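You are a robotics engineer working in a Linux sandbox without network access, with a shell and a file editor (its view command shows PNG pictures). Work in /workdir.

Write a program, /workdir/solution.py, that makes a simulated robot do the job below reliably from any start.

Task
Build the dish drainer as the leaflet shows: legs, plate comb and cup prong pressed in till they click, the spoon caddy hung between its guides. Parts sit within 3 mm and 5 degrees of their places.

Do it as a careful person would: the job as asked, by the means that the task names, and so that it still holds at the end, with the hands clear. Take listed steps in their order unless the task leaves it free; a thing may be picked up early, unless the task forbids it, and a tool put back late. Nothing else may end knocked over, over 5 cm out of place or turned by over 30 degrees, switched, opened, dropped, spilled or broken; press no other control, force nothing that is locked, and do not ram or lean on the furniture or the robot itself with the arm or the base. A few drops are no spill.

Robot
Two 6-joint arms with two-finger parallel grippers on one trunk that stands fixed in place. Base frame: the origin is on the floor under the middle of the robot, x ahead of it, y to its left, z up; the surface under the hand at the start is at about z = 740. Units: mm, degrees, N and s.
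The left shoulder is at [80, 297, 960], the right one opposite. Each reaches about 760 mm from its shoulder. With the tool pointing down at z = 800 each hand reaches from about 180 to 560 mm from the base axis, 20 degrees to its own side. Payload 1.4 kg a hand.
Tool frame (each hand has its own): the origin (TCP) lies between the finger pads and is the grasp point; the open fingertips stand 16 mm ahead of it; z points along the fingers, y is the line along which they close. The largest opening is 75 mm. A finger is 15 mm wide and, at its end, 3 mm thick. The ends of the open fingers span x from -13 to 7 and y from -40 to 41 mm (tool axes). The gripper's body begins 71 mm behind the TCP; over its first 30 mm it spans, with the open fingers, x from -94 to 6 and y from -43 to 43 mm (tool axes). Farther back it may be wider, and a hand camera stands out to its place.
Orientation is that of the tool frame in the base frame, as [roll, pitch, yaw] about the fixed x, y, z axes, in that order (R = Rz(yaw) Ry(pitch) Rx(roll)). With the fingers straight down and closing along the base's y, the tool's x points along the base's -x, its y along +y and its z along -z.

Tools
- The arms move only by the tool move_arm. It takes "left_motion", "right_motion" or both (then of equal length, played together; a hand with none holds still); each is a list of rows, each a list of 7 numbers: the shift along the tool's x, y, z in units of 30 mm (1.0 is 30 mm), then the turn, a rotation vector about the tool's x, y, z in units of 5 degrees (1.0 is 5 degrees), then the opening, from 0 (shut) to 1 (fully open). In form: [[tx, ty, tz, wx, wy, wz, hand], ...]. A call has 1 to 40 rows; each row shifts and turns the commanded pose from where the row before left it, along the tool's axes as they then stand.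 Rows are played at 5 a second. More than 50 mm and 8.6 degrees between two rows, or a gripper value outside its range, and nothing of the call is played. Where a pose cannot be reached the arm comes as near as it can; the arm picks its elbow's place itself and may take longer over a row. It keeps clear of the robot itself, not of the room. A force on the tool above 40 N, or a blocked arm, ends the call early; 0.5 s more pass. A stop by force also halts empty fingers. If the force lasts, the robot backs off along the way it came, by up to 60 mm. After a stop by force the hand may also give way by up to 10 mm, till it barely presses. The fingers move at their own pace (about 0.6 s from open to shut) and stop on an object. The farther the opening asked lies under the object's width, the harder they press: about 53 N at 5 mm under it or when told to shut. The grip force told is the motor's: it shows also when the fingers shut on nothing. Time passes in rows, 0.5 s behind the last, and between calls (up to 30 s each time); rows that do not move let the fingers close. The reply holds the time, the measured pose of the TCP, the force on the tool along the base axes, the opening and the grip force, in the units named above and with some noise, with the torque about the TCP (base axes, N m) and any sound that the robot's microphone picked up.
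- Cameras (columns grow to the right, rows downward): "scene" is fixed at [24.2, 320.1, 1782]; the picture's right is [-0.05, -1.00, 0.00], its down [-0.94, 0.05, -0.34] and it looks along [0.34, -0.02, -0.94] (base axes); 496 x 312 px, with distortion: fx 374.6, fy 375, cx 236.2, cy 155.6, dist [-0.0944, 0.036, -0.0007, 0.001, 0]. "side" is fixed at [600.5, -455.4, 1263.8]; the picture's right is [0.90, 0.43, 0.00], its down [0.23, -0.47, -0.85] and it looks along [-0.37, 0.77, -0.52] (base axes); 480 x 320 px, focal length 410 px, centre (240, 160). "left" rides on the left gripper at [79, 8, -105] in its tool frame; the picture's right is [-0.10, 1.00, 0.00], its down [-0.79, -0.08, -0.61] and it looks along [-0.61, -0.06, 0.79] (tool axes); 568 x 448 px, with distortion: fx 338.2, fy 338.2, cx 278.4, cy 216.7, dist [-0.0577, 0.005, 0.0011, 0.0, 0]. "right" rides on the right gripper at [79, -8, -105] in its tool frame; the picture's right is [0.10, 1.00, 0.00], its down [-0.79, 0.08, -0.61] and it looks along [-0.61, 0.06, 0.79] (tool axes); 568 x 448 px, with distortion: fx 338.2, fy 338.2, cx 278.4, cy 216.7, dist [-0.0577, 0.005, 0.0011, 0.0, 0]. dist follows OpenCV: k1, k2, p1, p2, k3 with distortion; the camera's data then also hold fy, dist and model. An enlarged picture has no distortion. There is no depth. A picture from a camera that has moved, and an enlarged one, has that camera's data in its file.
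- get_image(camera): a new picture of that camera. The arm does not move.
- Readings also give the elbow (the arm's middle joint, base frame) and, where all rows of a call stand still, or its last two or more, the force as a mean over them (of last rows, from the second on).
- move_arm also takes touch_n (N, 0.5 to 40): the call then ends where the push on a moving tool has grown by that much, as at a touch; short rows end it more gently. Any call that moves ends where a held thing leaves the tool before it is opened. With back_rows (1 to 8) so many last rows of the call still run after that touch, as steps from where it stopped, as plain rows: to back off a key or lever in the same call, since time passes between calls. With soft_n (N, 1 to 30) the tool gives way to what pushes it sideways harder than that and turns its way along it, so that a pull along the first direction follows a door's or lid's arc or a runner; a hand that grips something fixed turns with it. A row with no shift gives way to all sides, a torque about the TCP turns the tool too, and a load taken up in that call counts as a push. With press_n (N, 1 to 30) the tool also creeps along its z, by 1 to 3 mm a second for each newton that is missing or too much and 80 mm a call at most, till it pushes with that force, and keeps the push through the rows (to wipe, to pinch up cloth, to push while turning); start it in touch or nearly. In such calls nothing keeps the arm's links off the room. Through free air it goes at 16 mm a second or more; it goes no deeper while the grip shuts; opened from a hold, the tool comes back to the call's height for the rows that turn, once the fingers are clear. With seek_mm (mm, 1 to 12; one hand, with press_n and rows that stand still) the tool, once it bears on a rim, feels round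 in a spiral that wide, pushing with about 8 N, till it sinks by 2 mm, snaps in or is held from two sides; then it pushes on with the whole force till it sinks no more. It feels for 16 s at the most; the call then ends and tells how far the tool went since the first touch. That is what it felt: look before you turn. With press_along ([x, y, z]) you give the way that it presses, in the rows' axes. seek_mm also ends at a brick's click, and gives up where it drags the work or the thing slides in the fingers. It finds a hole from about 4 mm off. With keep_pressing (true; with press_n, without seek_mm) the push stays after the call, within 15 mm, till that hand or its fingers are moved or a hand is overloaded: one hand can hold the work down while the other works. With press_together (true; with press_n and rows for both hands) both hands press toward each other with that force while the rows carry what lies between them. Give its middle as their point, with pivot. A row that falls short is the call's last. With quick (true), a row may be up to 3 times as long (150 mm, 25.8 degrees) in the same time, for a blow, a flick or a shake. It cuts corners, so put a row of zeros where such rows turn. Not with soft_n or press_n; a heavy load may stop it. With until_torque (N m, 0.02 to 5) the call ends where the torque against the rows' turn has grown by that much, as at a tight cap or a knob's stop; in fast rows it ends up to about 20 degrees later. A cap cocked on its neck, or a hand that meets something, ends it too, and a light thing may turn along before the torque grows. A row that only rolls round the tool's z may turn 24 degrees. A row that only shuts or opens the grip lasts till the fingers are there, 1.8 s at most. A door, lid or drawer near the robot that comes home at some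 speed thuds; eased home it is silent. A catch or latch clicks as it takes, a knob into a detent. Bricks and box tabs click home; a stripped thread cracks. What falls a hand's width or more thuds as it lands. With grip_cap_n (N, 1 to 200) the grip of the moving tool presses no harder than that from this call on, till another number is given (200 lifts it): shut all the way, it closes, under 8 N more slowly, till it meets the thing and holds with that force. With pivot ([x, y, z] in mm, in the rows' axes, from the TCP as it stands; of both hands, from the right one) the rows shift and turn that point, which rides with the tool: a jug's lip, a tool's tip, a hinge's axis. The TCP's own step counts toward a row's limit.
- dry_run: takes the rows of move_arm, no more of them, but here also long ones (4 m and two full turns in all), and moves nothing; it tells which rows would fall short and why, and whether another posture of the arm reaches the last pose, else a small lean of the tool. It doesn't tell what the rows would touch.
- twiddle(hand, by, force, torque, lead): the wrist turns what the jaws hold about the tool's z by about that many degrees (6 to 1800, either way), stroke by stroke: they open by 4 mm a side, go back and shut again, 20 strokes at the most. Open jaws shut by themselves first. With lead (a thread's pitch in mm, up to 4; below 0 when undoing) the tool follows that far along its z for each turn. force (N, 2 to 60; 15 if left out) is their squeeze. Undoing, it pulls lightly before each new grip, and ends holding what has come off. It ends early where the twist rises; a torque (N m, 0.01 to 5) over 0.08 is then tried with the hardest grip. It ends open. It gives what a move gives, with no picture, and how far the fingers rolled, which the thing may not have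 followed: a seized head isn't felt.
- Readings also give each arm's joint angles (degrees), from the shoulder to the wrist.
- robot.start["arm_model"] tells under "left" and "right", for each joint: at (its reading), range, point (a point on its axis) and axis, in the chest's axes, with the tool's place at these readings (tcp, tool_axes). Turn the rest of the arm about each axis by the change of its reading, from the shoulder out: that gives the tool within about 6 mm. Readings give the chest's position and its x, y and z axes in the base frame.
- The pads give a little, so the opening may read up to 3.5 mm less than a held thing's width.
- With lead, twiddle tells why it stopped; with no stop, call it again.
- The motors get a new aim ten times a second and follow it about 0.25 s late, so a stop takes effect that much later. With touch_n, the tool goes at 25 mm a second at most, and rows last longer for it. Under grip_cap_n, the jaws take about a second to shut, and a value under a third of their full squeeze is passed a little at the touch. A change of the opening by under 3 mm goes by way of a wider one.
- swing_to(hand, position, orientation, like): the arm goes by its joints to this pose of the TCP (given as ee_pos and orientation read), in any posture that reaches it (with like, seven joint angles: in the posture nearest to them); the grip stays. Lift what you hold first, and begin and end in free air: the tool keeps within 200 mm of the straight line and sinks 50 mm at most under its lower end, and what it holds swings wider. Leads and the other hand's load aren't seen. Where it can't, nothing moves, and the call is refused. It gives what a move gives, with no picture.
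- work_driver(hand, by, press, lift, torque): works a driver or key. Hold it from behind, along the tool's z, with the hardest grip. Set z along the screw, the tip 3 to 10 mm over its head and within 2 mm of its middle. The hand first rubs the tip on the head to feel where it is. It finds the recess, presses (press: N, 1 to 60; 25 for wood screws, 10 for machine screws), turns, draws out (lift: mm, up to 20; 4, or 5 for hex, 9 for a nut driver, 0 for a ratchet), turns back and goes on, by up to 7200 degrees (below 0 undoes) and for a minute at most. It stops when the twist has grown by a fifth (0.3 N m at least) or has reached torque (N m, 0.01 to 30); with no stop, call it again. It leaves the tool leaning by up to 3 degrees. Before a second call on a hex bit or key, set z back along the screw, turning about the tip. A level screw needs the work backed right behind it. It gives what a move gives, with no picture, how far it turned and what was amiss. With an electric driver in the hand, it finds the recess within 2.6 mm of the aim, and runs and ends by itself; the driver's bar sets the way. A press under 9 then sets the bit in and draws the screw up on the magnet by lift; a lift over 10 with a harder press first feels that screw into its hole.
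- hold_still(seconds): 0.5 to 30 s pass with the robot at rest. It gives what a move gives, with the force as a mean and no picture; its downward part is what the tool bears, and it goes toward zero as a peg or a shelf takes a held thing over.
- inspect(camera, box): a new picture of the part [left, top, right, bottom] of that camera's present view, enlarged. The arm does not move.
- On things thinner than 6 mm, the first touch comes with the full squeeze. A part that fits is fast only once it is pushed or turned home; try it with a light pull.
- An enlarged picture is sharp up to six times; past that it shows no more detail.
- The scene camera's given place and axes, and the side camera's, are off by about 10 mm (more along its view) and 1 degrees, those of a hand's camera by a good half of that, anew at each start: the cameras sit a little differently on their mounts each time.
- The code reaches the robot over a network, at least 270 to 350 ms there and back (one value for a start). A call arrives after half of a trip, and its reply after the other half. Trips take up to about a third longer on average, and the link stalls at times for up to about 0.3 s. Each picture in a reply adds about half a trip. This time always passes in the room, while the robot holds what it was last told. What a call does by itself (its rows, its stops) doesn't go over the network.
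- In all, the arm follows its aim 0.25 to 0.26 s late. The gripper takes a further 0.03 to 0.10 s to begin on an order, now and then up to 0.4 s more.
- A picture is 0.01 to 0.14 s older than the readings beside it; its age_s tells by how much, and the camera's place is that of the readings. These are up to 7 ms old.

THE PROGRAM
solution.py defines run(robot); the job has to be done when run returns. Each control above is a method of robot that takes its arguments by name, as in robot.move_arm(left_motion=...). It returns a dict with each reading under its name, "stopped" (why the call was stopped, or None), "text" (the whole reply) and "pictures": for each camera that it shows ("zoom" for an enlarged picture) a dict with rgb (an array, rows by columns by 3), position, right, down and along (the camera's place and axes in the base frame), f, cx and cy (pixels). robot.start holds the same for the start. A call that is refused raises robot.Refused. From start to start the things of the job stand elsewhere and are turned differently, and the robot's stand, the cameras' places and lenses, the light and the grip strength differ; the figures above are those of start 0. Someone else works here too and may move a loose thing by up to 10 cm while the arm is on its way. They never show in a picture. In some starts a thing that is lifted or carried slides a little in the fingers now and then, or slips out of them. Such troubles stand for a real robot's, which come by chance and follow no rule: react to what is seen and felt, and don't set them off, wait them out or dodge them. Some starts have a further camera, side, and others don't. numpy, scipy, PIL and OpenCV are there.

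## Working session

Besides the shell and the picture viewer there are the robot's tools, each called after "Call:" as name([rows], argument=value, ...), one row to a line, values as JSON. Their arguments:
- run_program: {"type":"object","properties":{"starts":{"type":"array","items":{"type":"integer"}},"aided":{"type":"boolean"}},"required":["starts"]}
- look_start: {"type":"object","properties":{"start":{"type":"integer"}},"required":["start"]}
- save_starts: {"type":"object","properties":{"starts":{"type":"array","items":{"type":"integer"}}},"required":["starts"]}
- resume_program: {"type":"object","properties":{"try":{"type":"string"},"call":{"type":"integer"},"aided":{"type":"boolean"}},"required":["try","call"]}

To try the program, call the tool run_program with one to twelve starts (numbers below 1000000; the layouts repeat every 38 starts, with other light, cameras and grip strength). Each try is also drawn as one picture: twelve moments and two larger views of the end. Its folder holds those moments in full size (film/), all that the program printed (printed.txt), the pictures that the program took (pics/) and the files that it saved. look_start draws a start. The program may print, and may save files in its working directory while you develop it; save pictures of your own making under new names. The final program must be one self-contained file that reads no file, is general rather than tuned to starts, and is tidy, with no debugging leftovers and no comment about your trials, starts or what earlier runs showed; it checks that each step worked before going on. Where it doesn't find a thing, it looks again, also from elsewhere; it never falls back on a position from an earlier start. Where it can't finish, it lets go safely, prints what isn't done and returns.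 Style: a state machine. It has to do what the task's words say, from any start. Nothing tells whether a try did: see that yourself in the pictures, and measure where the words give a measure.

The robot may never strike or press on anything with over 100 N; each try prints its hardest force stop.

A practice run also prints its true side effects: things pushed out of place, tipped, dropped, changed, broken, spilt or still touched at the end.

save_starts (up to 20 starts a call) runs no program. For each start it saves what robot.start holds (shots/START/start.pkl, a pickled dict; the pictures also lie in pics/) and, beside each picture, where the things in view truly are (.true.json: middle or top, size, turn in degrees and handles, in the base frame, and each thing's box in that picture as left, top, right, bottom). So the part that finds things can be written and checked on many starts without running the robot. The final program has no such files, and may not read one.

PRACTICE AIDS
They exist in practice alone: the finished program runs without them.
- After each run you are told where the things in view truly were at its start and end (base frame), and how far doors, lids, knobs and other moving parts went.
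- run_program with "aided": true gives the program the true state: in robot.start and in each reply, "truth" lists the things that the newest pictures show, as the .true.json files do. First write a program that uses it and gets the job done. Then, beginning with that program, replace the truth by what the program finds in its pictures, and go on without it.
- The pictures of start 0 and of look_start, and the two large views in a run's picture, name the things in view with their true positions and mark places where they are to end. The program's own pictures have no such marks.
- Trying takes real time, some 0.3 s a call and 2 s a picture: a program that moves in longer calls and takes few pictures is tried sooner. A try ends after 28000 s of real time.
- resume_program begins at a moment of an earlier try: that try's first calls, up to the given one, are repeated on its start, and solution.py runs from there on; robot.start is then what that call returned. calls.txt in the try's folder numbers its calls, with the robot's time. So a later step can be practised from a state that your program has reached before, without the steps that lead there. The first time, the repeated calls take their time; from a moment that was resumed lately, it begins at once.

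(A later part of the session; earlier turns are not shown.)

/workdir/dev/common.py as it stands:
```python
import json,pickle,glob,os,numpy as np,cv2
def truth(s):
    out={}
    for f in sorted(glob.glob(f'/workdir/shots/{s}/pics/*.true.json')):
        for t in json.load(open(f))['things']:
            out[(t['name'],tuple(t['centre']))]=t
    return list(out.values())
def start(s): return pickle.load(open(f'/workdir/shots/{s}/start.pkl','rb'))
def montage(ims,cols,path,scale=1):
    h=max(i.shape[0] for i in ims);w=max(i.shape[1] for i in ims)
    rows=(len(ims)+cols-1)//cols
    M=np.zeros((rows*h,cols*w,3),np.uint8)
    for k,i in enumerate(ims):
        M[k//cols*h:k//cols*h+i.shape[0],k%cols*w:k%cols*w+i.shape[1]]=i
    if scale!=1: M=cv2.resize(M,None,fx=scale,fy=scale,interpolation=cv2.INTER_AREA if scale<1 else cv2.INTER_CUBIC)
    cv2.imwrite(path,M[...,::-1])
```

Call:
run_program(starts=[0], aided=true)

```text
start 0: the program ran to its end; ended at 10 s after 16 calls; force stops 0; side effects: none; picture: runs/004_start0/film.png
truly, at the start (base frame, mm): drainer drip pan middle [364.0, 339.0, 751.0], turned -105.0 degrees; drainer basket middle [431.0, 677.0, 772.0], turned 161.0 degrees; spoon caddy middle [381.0, -71.0, 782.0], turned -84.0 degrees; drainer leg middle [330.0, 74.0, 784.0], turned 96.0 degrees; drainer leg middle [337.0, 15.0, 784.0], turned 96.0 degrees; drainer leg middle [390.0, 81.0, 784.0], turned 96.0 degrees; drainer leg middle [397.0, 22.0, 784.0], turned 96.0 degrees; plate comb middle [483.0, 57.0, 771.0], turned -84.0 degrees; cup prong middle [497.0, -63.0, 787.0], turned 96.0 degrees; yellow parts tray middle [419.0, 4.0, 750.0], turned -84.0 degrees; drainer leaflet middle [680.0, 310.0, 873.0],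 turned -90.0 degrees
truly, at the end (base frame, mm): drainer drip pan middle [364.0, 339.0, 751.0], turned -105.0 degrees; drainer basket middle [431.0, 677.0, 772.0], turned 161.0 degrees; spoon caddy middle [381.0, -71.0, 782.0], turned -84.0 degrees; drainer leg middle [330.0, 74.0, 784.0], turned 96.0 degrees; drainer leg middle [337.0, 15.0, 784.0], turned 96.0 degrees; drainer leg middle [390.0, 81.0, 784.0], turned 96.0 degrees; drainer leg middle [397.0, 22.0, 784.0], turned 96.0 degrees; plate comb middle [483.0, 57.0, 771.0], turned -84.0 degrees; cup prong middle [497.0, -63.0, 787.0], turned 96.0 degrees; yellow parts tray middle [419.0, 4.0, 750.0], turned -84.0 degrees
5.4, 1263.8]), 'right': array([0.9018, 0.4321, 0.    ]), 'down': array([ 0.2265, -0.4727, -0.8516]), 'along': array([-0.368 ,  0.768 , -0.5242]), 'f': 1191.3, 'cx': 65.5, 'cy': -145.5, 'age_s': 0.048, 'rgb': (320, 480, 3)}
5.33 times; it has an f, cx and cy of its own {'position': array([ 600.5, -455.4, 1263.8]), 'right': array([0.9018, 0.4321, 0.    ]), 'down': array([ 0.2265, -0.4727, -0.8516]), 'along': array([-0.368 ,  0.768 , -0.5242]), 'f': 2184.0, 'cx': -160.0, 'cy': 226.7, 'age_s': 0.052, 'rgb': (320, 480, 3)}
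dict_keys(['stopped', 'text', '5.33 times; it has an f, cx and cy of its own', 'truth', 'pictures'])
[{'name': 'drainer drip pan', 'centre': [364.0, 339.0, 751.0], 'size': [285.0, 195.0, 22.0], 'yaw': -105.0, 'tilt': 0, 'foot_top_z': [740.0, 762.0]}, {'name': 'drainer basket', 'centre': [431.0, 677.0, 772.0], 'size': [270.0, 180.0, 64.0], 'yaw': 161.0, 'tilt': 0, 'foot_top_z': [740.0, 804.0]}, {'name': 'spoon caddy', 'centre': [381.0, -71.0, 782.0], 'size': [56.0, 58.0, 75.0], 'yaw': -84.0, 'tilt': 0, 'foot_top_z': [744.0, 819.0]}, {'name': 'drainer leg', 'centre': [330.0, 74.0, 784.0], 'size': [19.0, 19.0, 77.0], 'yaw': 96.0, 'tilt': 0, 'foot_top_z': [746.0, 823.0]}, {'name': 'drainer leg', 'centre': [337.0, 15.0, 784.0], 'size': [19.0, 19.0, 77.0], 'yaw': 96.0, 'tilt': 0, 'foot_top_z': [746.0, 823.0]}, {'name': 'drainer leg', 'centre': [390.0, 81.0, 784.0], 'size': [19.0, 19.0, 77.0], 'yaw': 96.0, 'tilt': 0, 'foot_top_z': [746.0, 823.0]}, {'name': 'drainer leg', 'centre': [397.0, 22.0, 784.0], 'size': [19.0, 19.0, 77.0], 'yaw': 96.0, 'tilt': 0, 'foot_top_z': [746.0, 823.0]}, {'name': 'plate comb', 'centre': [483.0, 57.0, 771.0], 'size': [120.0, 44.0, 55.0], 'yaw': -84.0, 'tilt': 0, 'foot_top_z': [744.0, 799.0]}, {'name': 'cup prong', 'centre': [497.0, -63.0, 787.0], 'size': [32.0, 30.0, 87.0], 'yaw': 96.0, 'tilt': 0, 'foot_top_z': [744.0, 831.0]}, {'name': 'yellow parts tray', 'centre': [419.0, 4.0, 750.0], 'size': [270.0, 270.0, 20.0], 'yaw': -84.0, 'tilt': 0, 'foot_top_z': [740.0, 760.0]}]
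['Refused', '__class__', '__delattr__', '__dict__', '__dir__', '__doc__', '__eq__', '__firstlineno__', '__format__', '__ge__', '__getattr__', '__getattribute__', '__getstate__', '__gt__', '__hash__', '__init__', '__init_subclass__', '__le__', '__lt__', '__module__', '__ne__', '__new__', '__reduce__', '__reduce_ex__', '__repr__', '__setattr__', '__sizeof__', '__static_attributes__', '__str__', '__subclasshook__', '__weakref__', '_answer', '_n', 'start']
```

```bash
cd /workdir; ls -R runs/004_start0; head -30 runs/004_start0/printed.txt | cut -c1-300; cat runs/004_start0/calls.txt; cd dev; python3 -c "
from common import *
fs=sorted(glob.glob('/workdir/runs/004_start0/pics/*zoom*.png'))
I=[cv2.imread(f)[...,::-1] for f in fs]
print(fs,[i.shape for i in I])
montage(I[1:5],2,'/tmp/a.png',1.8)
montage(I[5:10]+I[:1],2,'/tmp/b.png',1.6)
montage(I[10:],3,'/tmp/c.png',1.3)
"
```

```text
runs/004_start0:
calls.txt
film
film.png
pics
printed.txt
solution.py

runs/004_start0/film:
00_0s.png
01_0s.png
02_0s.png
03_5s.png
04_5s.png
05_5s.png
06_5s.png
07_5s.png
08_5s.png
09_10s.png
10_10s.png
11_10s.png

runs/004_start0/pics:
000_left.json
000_left.png
000_right.json
000_right.png
000_scene.json
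000_scene.png
000_side.json
000_side.png
002_zoom.json
002_zoom.png
003_zoom.json
003_zoom.png
004_zoom.json
004_zoom.png
005_zoom.json
005_zoom.png
006_zoom.json
006_zoom.png
007_zoom.json
007_zoom.png
008_zoom.json
008_zoom.png
010_zoom.json
010_zoom.png
011_zoom.json
011_zoom.png
012_zoom.json
012_zoom.png
013_zoom.json
013_zoom.png
014_zoom.json
014_zoom.png
015_zoom.json
015_zoom.png
016_zoom.json
016_zoom.png
017_zoom.json
017_zoom.png
time: 1.4
left_ee_pos: [203.6, 421.3, 999.5]
left_orientation: [179.7, 0.0, -179.7]
left_contact_force: [0.8, -1.2, 0.2]
left_moment: [0.03, -0.02, 0.01]
left_grip_width: 74.9
left_grasp_force: 0.2
left_joint angles: [-32.7, -10.6, 0.0, 109.7, 80.7, 90.3, -32.5]
left_elbow: [35.8, 285.1, 1219.1]
right_ee_pos: [264.6, -67.3, 997.4]
right_orientation: [-179.3, 0.0, -179.4]
right_contact_force: [-0.2, -0.8, 1.1]
right_moment: [-0.01, 0.01, -0.01]
right_grip_width: 74.9
right_grasp_force: 0.0
right_joint angles: [43.4, 15.7, 0.0, 82.7, 82.1, 90.5, 42.8]
right_elbow: [126.1, -237.0, 1214.0]
chest position: [0.1, -0.1, 959.9]
chest axes: [[1.0, 0.0001, 0.0], [-0.0001, 1.0, 0.0], [0.0, 0.0, 1.0]]
2.86 times; it has an f, cx and cy of its own {'position': array([  24.2,  320.1, 1782. ]), 'right': array([-0.0486, -0.9988,  0.    ]), 'down': array([-0.9378,  0.0457, -0.3443]), 'along': array([ 0.3438, -0.0167, -0.9389]), 'f': 1069.7, 'cx': 281.2, 'cy': 453.1, 'age_s': 0.025, 'rgb': (312, 496, 3
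5.75 times; it has an f, cx and cy of its own {'position': array([  24.2,  320.1, 1782. ]), 'right': array([-0.0486, -0.9988,  0.    ]), 'down': array([-0.9378,  0.0457, -0.3443]), 'along': array([ 0.3438, -0.0167, -0.9389]), 'f': 2154.9, 'cx': 539.2, 'cy': 852.2, 'age_s': 0.039, 'rgb': (312, 496, 3
5.79 times; it has an f, cx and cy of its own {'position': array([  24.2,  320.1, 1782. ]), 'right': array([-0.0486, -0.9988,  0.    ]), 'down': array([-0.9378,  0.0457, -0.3443]), 'along': array([ 0.3438, -0.0167, -0.9389]), 'f': 2169.0, 'cx': 87.5, 'cy': 867.5, 'age_s': 0.044, 'rgb': (312, 496, 3)
5.87 times; it has an f, cx and cy of its own {'position': array([  24.2,  320.1, 1782. ]), 'right': array([-0.0486, -0.9988,  0.    ]), 'down': array([-0.9378,  0.0457, -0.3443]), 'along': array([ 0.3438, -0.0167, -0.9389]), 'f': 2197.7, 'cx': 513.5, 'cy': 614.3, 'age_s': 0.038, 'rgb': (312, 496, 3
5.90 times; it has an f, cx and cy of its own {'position': array([  24.2,  320.1, 1782. ]), 'right': array([-0.0486, -0.9988,  0.    ]), 'down': array([-0.9378,  0.0457, -0.3443]), 'along': array([ 0.3438, -0.0167, -0.9389]), 'f': 2208.6, 'cx': 85.3, 'cy': 627.8, 'age_s': 0.053, 'rgb': (312, 496, 3)
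2.77 times; it has an f, cx and cy of its own {'position': array([  24.2,  320.1, 1782. ]), 'right': array([-0.0486, -0.9988,  0.    ]), 'down': array([-0.9378,  0.0457, -0.3443]), 'along': array([ 0.3438, -0.0167, -0.9389]), 'f': 1037.1, 'cx': 610.8, 'cy': 171.3, 'age_s': 0.033, 'rgb': (312, 496, 3
5.32 times; it has an f, cx and cy of its own {'position': array([  24.2,  320.1, 1782. ]), 'right': array([-0.0486, -0.9988,  0.    ]), 'down': array([-0.9378,  0.0457, -0.3443]), 'along': array([ 0.3438, -0.0167, -0.9389]), 'f': 1991.6, 'cx': 902.6, 'cy': 334.8, 'age_s': 0.038, 'rgb': (312, 496, 3
5.54 times; it has an f, cx and cy of its own {'position': array([  24.2,  320.1, 1782. ]), 'right': array([-0.0486, -0.9988,  0.    ]), 'down': array([-0.9378,  0.0457, -0.3443]), 'along': array([ 0.3438, -0.0167, -0.9389]), 'f': 2074.1, 'cx': 1030.3, 'cy': 31.1, 'age_s': 0.052, 'rgb': (312, 496, 3
3.27 times; it has an f, cx and cy of its own {'position': array([  24.2,  320.1, 1782. ]), 'right': array([-0.0486, -0.9988,  0.    ]), 'down': array([-0.9378,  0.0457, -0.3443]), 'along': array([ 0.3438, -0.0167, -0.9389]), 'f': 1223.4, 'cx': 284.9, 'cy': 116.5, 'age_s': 0.047, 'rgb': (312, 496, 3
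2.92 times; it has an f, cx and cy of its own {'position': array([  24.2,  320.1, 1782. ]), 'right': array([-0.0486, -0.9988,  0.    ]), 'down': array([-0.9378,  0.0457, -0.3443]), 'along': array([ 0.3438, -0.0167, -0.9389]), 'f': 1093.4, 'cx': -59.3, 'cy': 194.5, 'age_s': 0.028, 'rgb': (312, 496, 3
3.69 times; it has an f, cx and cy of its own {'position': array([ 600.5, -455.4, 1263.8]), 'right': array([0.9018, 0.4321, 0.    ]), 'down': array([ 0.2265, -0.4727, -0.8516]), 'along': array([-0.368 ,  0.768 , -0.5242]), 'f': 1512.0, 'cx': -184.6, 'cy': 344.6, 'age_s': 0.024, 'rgb': (320, 480, 3)}
1 1.4 s swing_to
2 1.8 s inspect
3 2.3 s inspect
4 2.9 s inspect
5 3.4 s inspect
6 3.9 s inspect
7 4.5 s inspect
8 5.0 s inspect
9 5.6 s inspect
10 6.1 s inspect
11 6.7 s inspect
12 7.2 s inspect
13 7.7 s inspect
14 8.3 s inspect
15 8.8 s inspect
16 9.4 s inspect
['/workdir/runs/004_start0/pics/002_zoom.png', '/workdir/runs/004_start0/pics/003_zoom.png', '/workdir/runs/004_start0/pics/004_zoom.png', '/workdir/runs/004_start0/pics/005_zoom.png', '/workdir/runs/004_start0/pics/006_zoom.png', '/workdir/runs/004_start0/pics/007_zoom.png', '/workdir/runs/004_start0/pics/008_zoom.png', '/workdir/runs/004_start0/pics/010_zoom.png', '/workdir/runs/004_start0/pics/011_zoom.png', '/workdir/runs/004_start0/pics/012_zoom.png', '/workdir/runs/004_start0/pics/013_zoom.png', '/workdir/runs/004_start0/pics/014_zoom.png', '/workdir/runs/004_start0/pics/015_zoom.png', '/workdir/runs/004_start0/pics/016_zoom.png', '/workdir/runs/004_start0/pics/017_zoom.png'] [(312, 496, 3), (312, 496, 3), (312, 496, 3), (312, 496, 3), (312, 496, 3), (312, 496, 3), (312, 496, 3), (312, 496, 3), (312, 496, 3), (312, 496, 3), (320, 480, 3), (320, 480, 3), (320, 480, 3), (320, 480, 3), (320, 480, 3)]
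```

View /tmp/a.png

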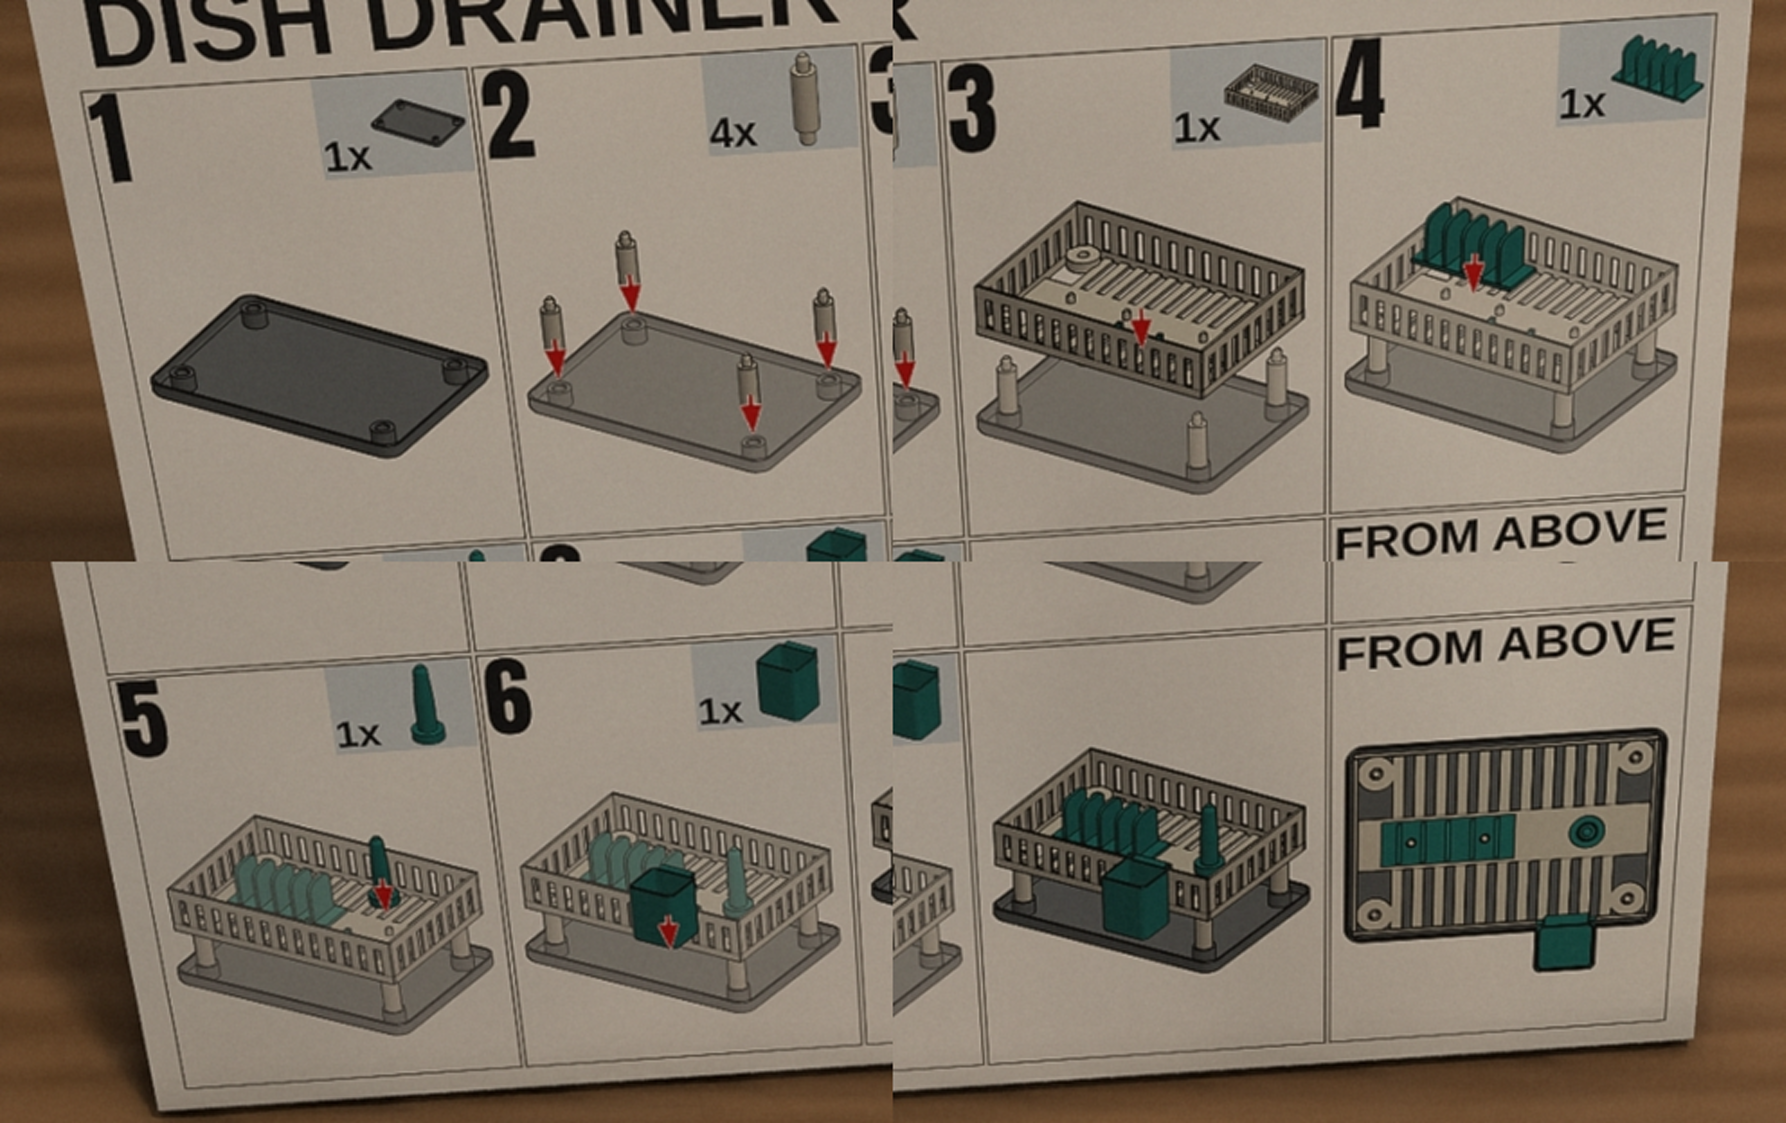

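View /tmp/b.png

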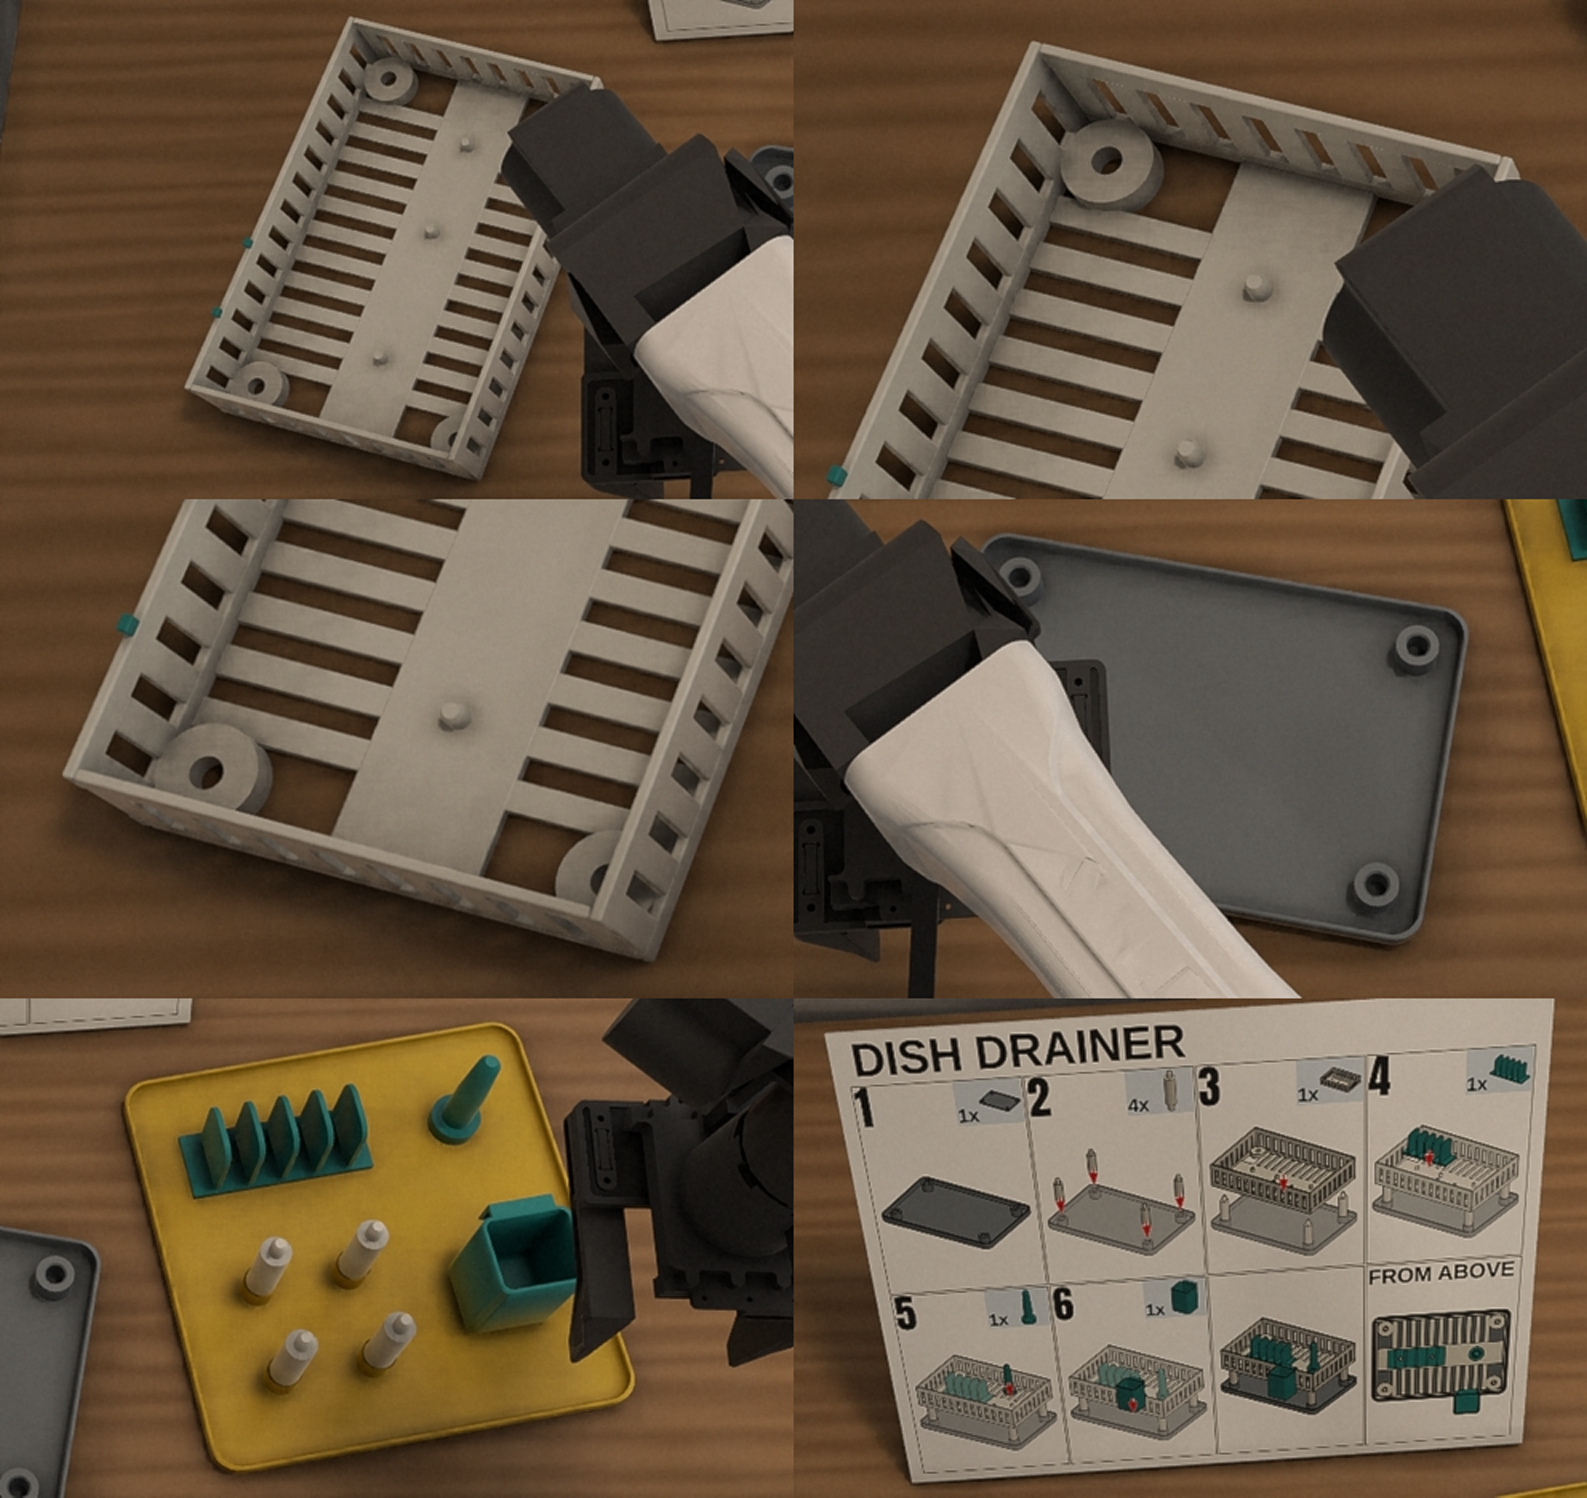

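View /tmp/c.png

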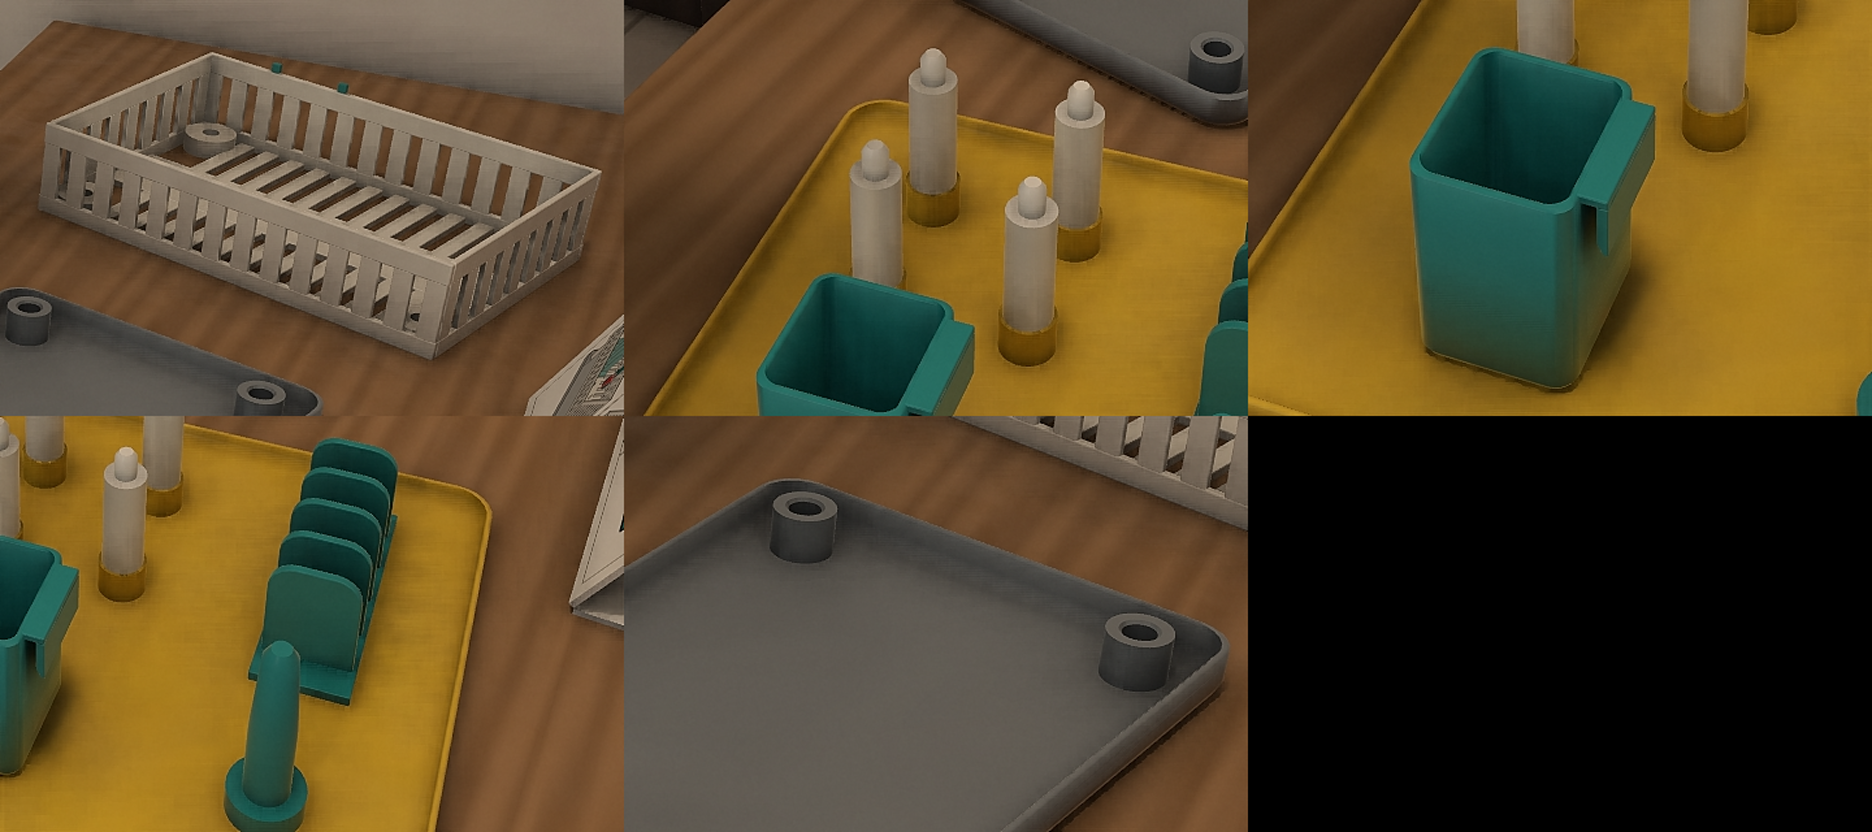

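View /workdir/runs/004_start0/film.png

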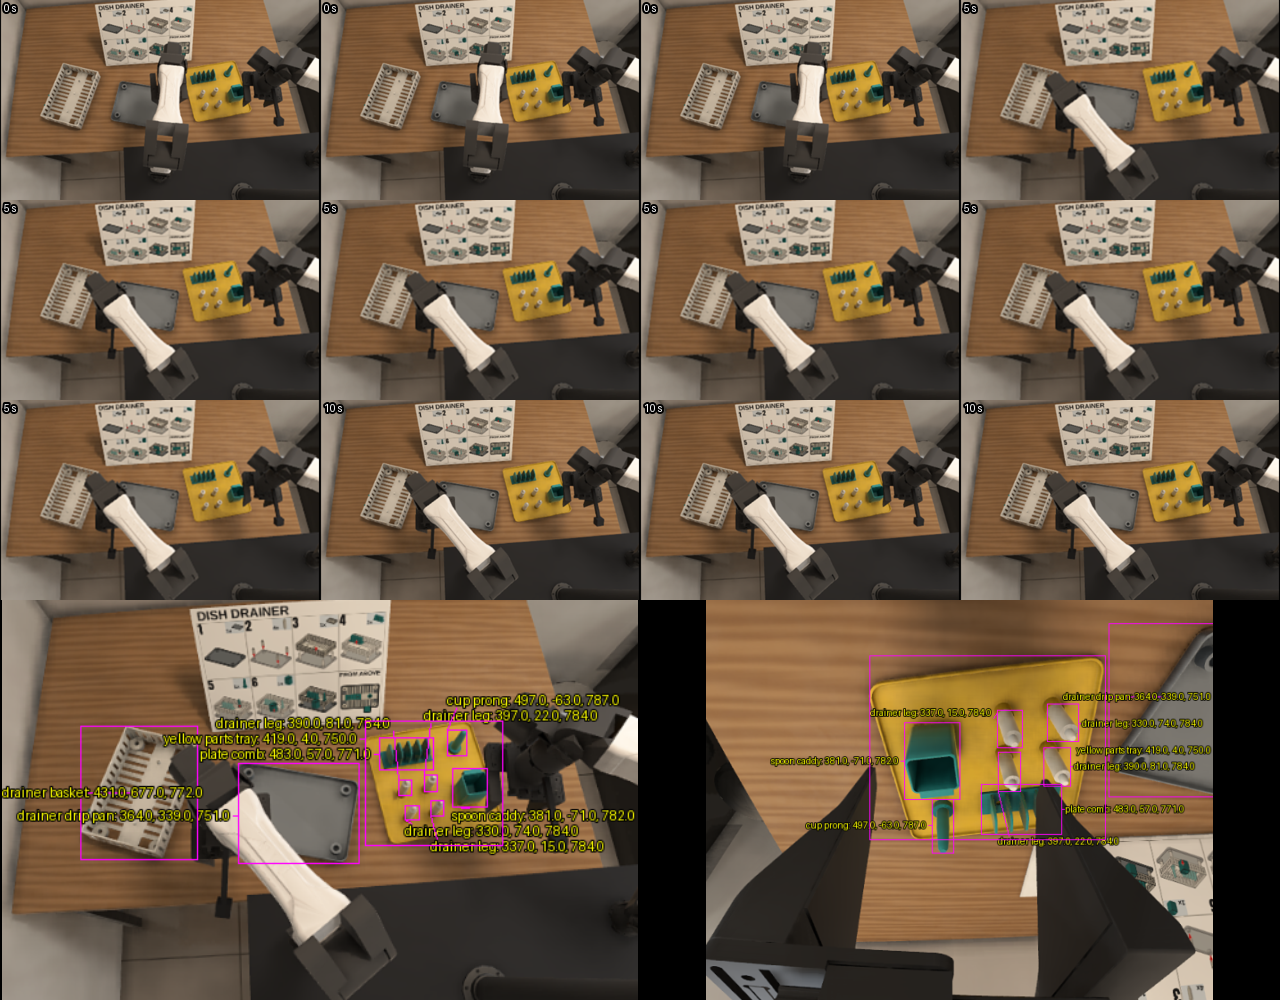

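```bash
cd /workdir/dev
python3 -c "
from common import *
from scipy.spatial.transform import Rotation as Ro
np.set_printoptions(precision=2,suppress=True,linewidth=150)
for h in ['left','right']:
  acc=[]
  for s in range(38):
    m=start(s)['arm_model'][h]
    P=np.array(m['point']);A=np.array(m['axis']);t=np.array(m['tcp']);R=np.array(m['tool_axes']).T
    q0=np.array([0,0,0,90,0,90,0.])
    for j in range(7):
        if j==2: continue
        r=Ro.from_rotvec(A[j]/np.linalg.norm(A[j])*np.radians(q0[j]-m['at'][j])).as_matrix()
        P[j+1:]=(P[j+1:]-P[j])@r.T+P[j];A[j+1:]=A[j+1:]@r.T;t=r@(t-P[j])+P[j];R=r@R
    acc.append(np.r_[P,A,[t],R.T])
  acc=np.array(acc);print(h);print(np.c_[acc.mean(0),acc.std(0)])
montage([start(s)['pictures']['scene']['rgb'] for s in range(12,38)],5,'/tmp/a.png',0.6)
"
cat > ../solution.py <<'E'
import numpy as np,time,os,sys
def run(robot):
    print(os.getcwd(),os.listdir('.'),sys.path,os.cpu_count())
    try: print(os.listdir('/workdir/dev'))
    except Exception as e: print(e)
    def mv(rows,**k):
        t=time.time();r=robot.move_arm(left_motion=rows,**k)
        print(rows[0],len(rows),k,'real',round(time.time()-t,2),list(r['pictures']),r['time'],r['left_ee_pos'],r['left_orientation'],r['left_contact_force'],r['left_joint angles'],r['left_grip_width'],r['left_grasp_force'],r['stopped'])
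        return r
    r=mv([[0,0,0,0,0,0,1]]);print(r['text'])
    mv([[0,0,0,0,0,0,1]])
    mv([[-1,0,0,0,0,0,1]]*3)
    mv([[0,0,0,0,0,0,1]])
    mv([[0,0,0,0,0,0,1]]*5)
    for i in range(6): mv([[0,1/30,0,0,0,0,1]])
    for i in range(6): mv([[0,-1/30,0,0,0,0,1]])
    for i in range(6): mv([[1/30,0,0,0,0,0,1]])
    for i in range(6): mv([[0,0,1/30,0,0,0,1]])
    mv([[0,0,0,0,0,0,0]])
    t=time.time();r=robot.get_image(camera='left');print(time.time()-t,r['text'],r.keys())
    t=time.time();r=robot.inspect(camera='left',box=[200,140,400,300]);print(time.time()-t,r['text'])
    t=time.time();r=robot.hold_still(seconds=.5);print(time.time()-t,r['text'])
    t=time.time();r=robot.dry_run(left_motion=[[-10,0,0,0,0,0,1]]);print(time.time()-t,r)
E
```

```text
left
[[ 60.   300.   -40.9    0.     0.     0.  ]
 [ 80.   299.97  -0.     0.03   0.03   0.  ]
 [ 80.   299.97  -0.     0.03   0.03   0.  ]
 [ 80.   299.97 264.     0.03   0.03   0.03]
 [325.01 299.97 324.     0.03   0.03   0.03]
 [399.01 300.   363.5    0.05   0.03   0.05]
 [434.31 299.99 323.98   0.03   0.03   0.04]
 [  0.     0.    -1.     0.     0.     0.  ]
 [  0.     1.     0.     0.     0.     0.  ]
 [  0.     0.     0.     0.     0.     0.  ]
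 [  0.     1.    -0.     0.     0.     0.  ]
 [  0.     1.    -0.     0.     0.     0.  ]
 [  0.    -0.     1.     0.     0.     0.  ]
 [ -1.     0.     0.     0.     0.     0.  ]
 [565.31 299.99 279.99   0.04   0.04   0.05]
 [ -0.     0.    -1.     0.     0.     0.  ]
 [  0.     1.     0.     0.     0.     0.  ]
 [  1.    -0.    -0.     0.     0.     0.  ]]
right
[[  60.   -300.    -40.9     0.      0.      0.  ]
 [  80.   -299.98   -0.      0.03    0.03    0.  ]
 [  80.   -299.98   -0.      0.03    0.03    0.  ]
 [  80.   -299.98  264.      0.03    0.02    0.03]
 [ 325.   -299.97  324.      0.04    0.03    0.04]
 [ 399.   -299.99  363.5     0.05    0.03    0.06]
 [ 434.3  -300.    324.      0.04    0.03    0.07]
 [   0.      0.      1.      0.      0.      0.  ]
 [  -0.      1.      0.      0.      0.      0.  ]
 [   0.      0.      0.      0.      0.      0.  ]
 [  -0.      1.      0.      0.      0.      0.  ]
 [  -0.      1.      0.      0.      0.      0.  ]
 [  -0.      0.     -1.      0.      0.      0.  ]
 [   1.      0.     -0.      0.      0.      0.  ]
 [ 565.29 -300.    280.      0.04    0.04    0.07]
 [  -0.      0.     -1.      0.      0.      0.  ]
 [   0.      1.      0.      0.      0.      0.  ]
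 [   1.      0.     -0.      0.      0.      0.  ]]
```

Call:
run_program(starts=[0])

```text
start 0: the program ran to its end; ended at 37 s after 34 calls; force stops 0; side effects: none; picture: runs/005_start0/film.png
truly, at the start (base frame, mm): drainer drip pan middle [364.0, 339.0, 751.0], turned -105.0 degrees; drainer basket middle [431.0, 677.0, 772.0], turned 161.0 degrees; spoon caddy middle [381.0, -71.0, 782.0], turned -84.0 degrees; drainer leg middle [330.0, 74.0, 784.0], turned 96.0 degrees; drainer leg middle [337.0, 15.0, 784.0], turned 96.0 degrees; drainer leg middle [390.0, 81.0, 784.0], turned 96.0 degrees; drainer leg middle [397.0, 22.0, 784.0], turned 96.0 degrees; plate comb middle [483.0, 57.0, 771.0], turned -84.0 degrees; cup prong middle [497.0, -63.0, 787.0], turned 96.0 degrees; yellow parts tray middle [419.0, 4.0, 750.0], turned -84.0 degrees; drainer leaflet middle [680.0, 310.0, 873.0], turned -90.0 degrees
truly, at the end (base frame, mm): drainer drip pan middle [364.0, 339.0, 751.0], turned -105.0 degrees; drainer basket middle [431.0, 677.0, 772.0], turned 161.0 degrees; spoon caddy middle [381.0, -71.0, 782.0], turned -84.0 degrees; drainer leg middle [330.0, 74.0, 784.0], turned 96.0 degrees; drainer leg middle [337.0, 15.0, 784.0], turned 96.0 degrees; drainer leg middle [390.0, 81.0, 784.0], turned 96.0 degrees; drainer leg middle [397.0, 22.0, 784.0], turned 96.0 degrees; plate comb middle [483.0, 57.0, 771.0], turned -84.0 degrees; cup prong middle [497.0, -63.0, 787.0], turned 96.0 degrees; yellow parts tray middle [419.0, 4.0, 750.0], turned -84.0 degrees; drainer leaflet middle [680.0, 310.0, 873.0], turned -90.0 degrees
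] 26.7 [387.6, 252.2, 952.9] [-179.9, -1.2, 179.9] [1.3, 0.1, 0.1] [7.2, 24.1, 0.0, 81.7, 75.4, 89.8, 7.1] 74.9 0.1 None
[0, 0, 0.03333333333333333, 0, 0, 0, 1] 1 {} real 0.44 [] 27.8 [388.5, 252.1, 951.9] [-179.9, -1.1, 179.9] [1.8, 0.0, 1.2] [7.2, 24.1, 0.0, 81.9, 75.1, 89.8, 7.1] 74.9 0.0 None
[0, 0, 0.03333333333333333, 0, 0, 0, 1] 1 {} real 0.8 [] 28.9 [386.6, 250.8, 949.8] [-179.9, -1.3, 179.9] [1.7, 0.7, 0.6] [7.5, 24.0, 0.0, 82.6, 74.7, 89.8, 7.4] 74.9 0.0 None
[0, 0, 0.03333333333333333, 0, 0, 0, 1] 1 {} real 0.53 [] 29.9 [386.6, 250.7, 949.8] [-179.9, -1.3, 179.9] [1.4, 0.2, -0.3] [7.5, 24.0, 0.0, 82.6, 74.7, 89.8, 7.4] 74.9 0.1 None
[0, 0, 0.03333333333333333, 0, 0, 0, 1] 1 {} real 0.62 [] 31.0 [387.1, 250.5, 948.4] [-179.9, -1.2, 179.9] [1.3, 0.1, 1.0] [7.5, 24.0, 0.0, 82.8, 74.3, 89.8, 7.5] 74.9 0.1 None
[0, 0, 0.03333333333333333, 0, 0, 0, 1] 1 {} real 0.5 [] 32.1 [387.6, 250.5, 948.3] [-179.9, -1.0, 179.9] [2.1, 0.4, 0.1] [7.5, 24.0, 0.0, 82.8, 74.2, 89.8, 7.5] 74.9 0.0 None
[0, 0, 0, 0, 0, 0, 0] 1 {} real 0.72 [] 33.6 [386.6, 249.7, 946.5] [-179.9, -1.1, 179.9] [0.5, -0.4, -0.6] [7.6, 23.9, 0.0, 83.4, 73.8, 89.8, 7.5] 0.0 39.5 None
0.907132625579834 taken dict_keys(['stopped', 'text', 'taken', 'pictures'])
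0.7804028987884521 2.76 times; it has an f, cx and cy of its own
0.8340010643005371 time: 36.0
left_ee_pos: [386.6, 249.7, 946.6]
left_orientation: [-179.9, -1.1, 179.9]
left_contact_force: [0.7, 0.1, -0.1]
left_mean force: [0.59, -0.09, -0.07]
left_moment: [0.01, 0.0, -0.03]
left_grip_width: 0.0
left_grasp_force: 39.2
left_joint angles: [7.6, 23.9, 0.0, 83.4, 73.8, 89.8, 7.5]
left_elbow: [186.1, 283.1, 1201.2]
right_ee_pos: [264.7, -67.2, 997.5]
right_orientation: [-179.3, 0.0, -179.5]
right_contact_force: [-0.3, -0.7, -1.0]
right_mean force: [-0.17, 0.1, -0.01]
right_moment: [0.02, -0.01, -0.02]
right_grip_width: 74.9
right_grasp_force: 0.1
right_joint angles: [43.4, 15.7, 0.0, 82.7, 82.1, 90.5, 42.8]
right_elbow: [126.0, -237.0, 1214.0]
chest position: [0.1, -0.1, 959.9]
chest axes: [[1.0, 0.0, 0.0], [0.0, 1.0, 0.0], [0.0, 0.0, 1.0]]
0.2289419174194336 {'stopped': None, 'text': 'left hand would fall short: row 1 (row 1: joint 4 at its end (1 is at the shoulder); short by 215.0 mm and 0.0 degrees; no clear posture reaches the last pose from here)', 'left hand would fall short': 'row 1 (row 1: joint 4 at its end (1 is at the shoulder); short by 215.0 mm and 0.0 degrees; no clear posture reaches the last pose from here)', 'pictures': {}}
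```

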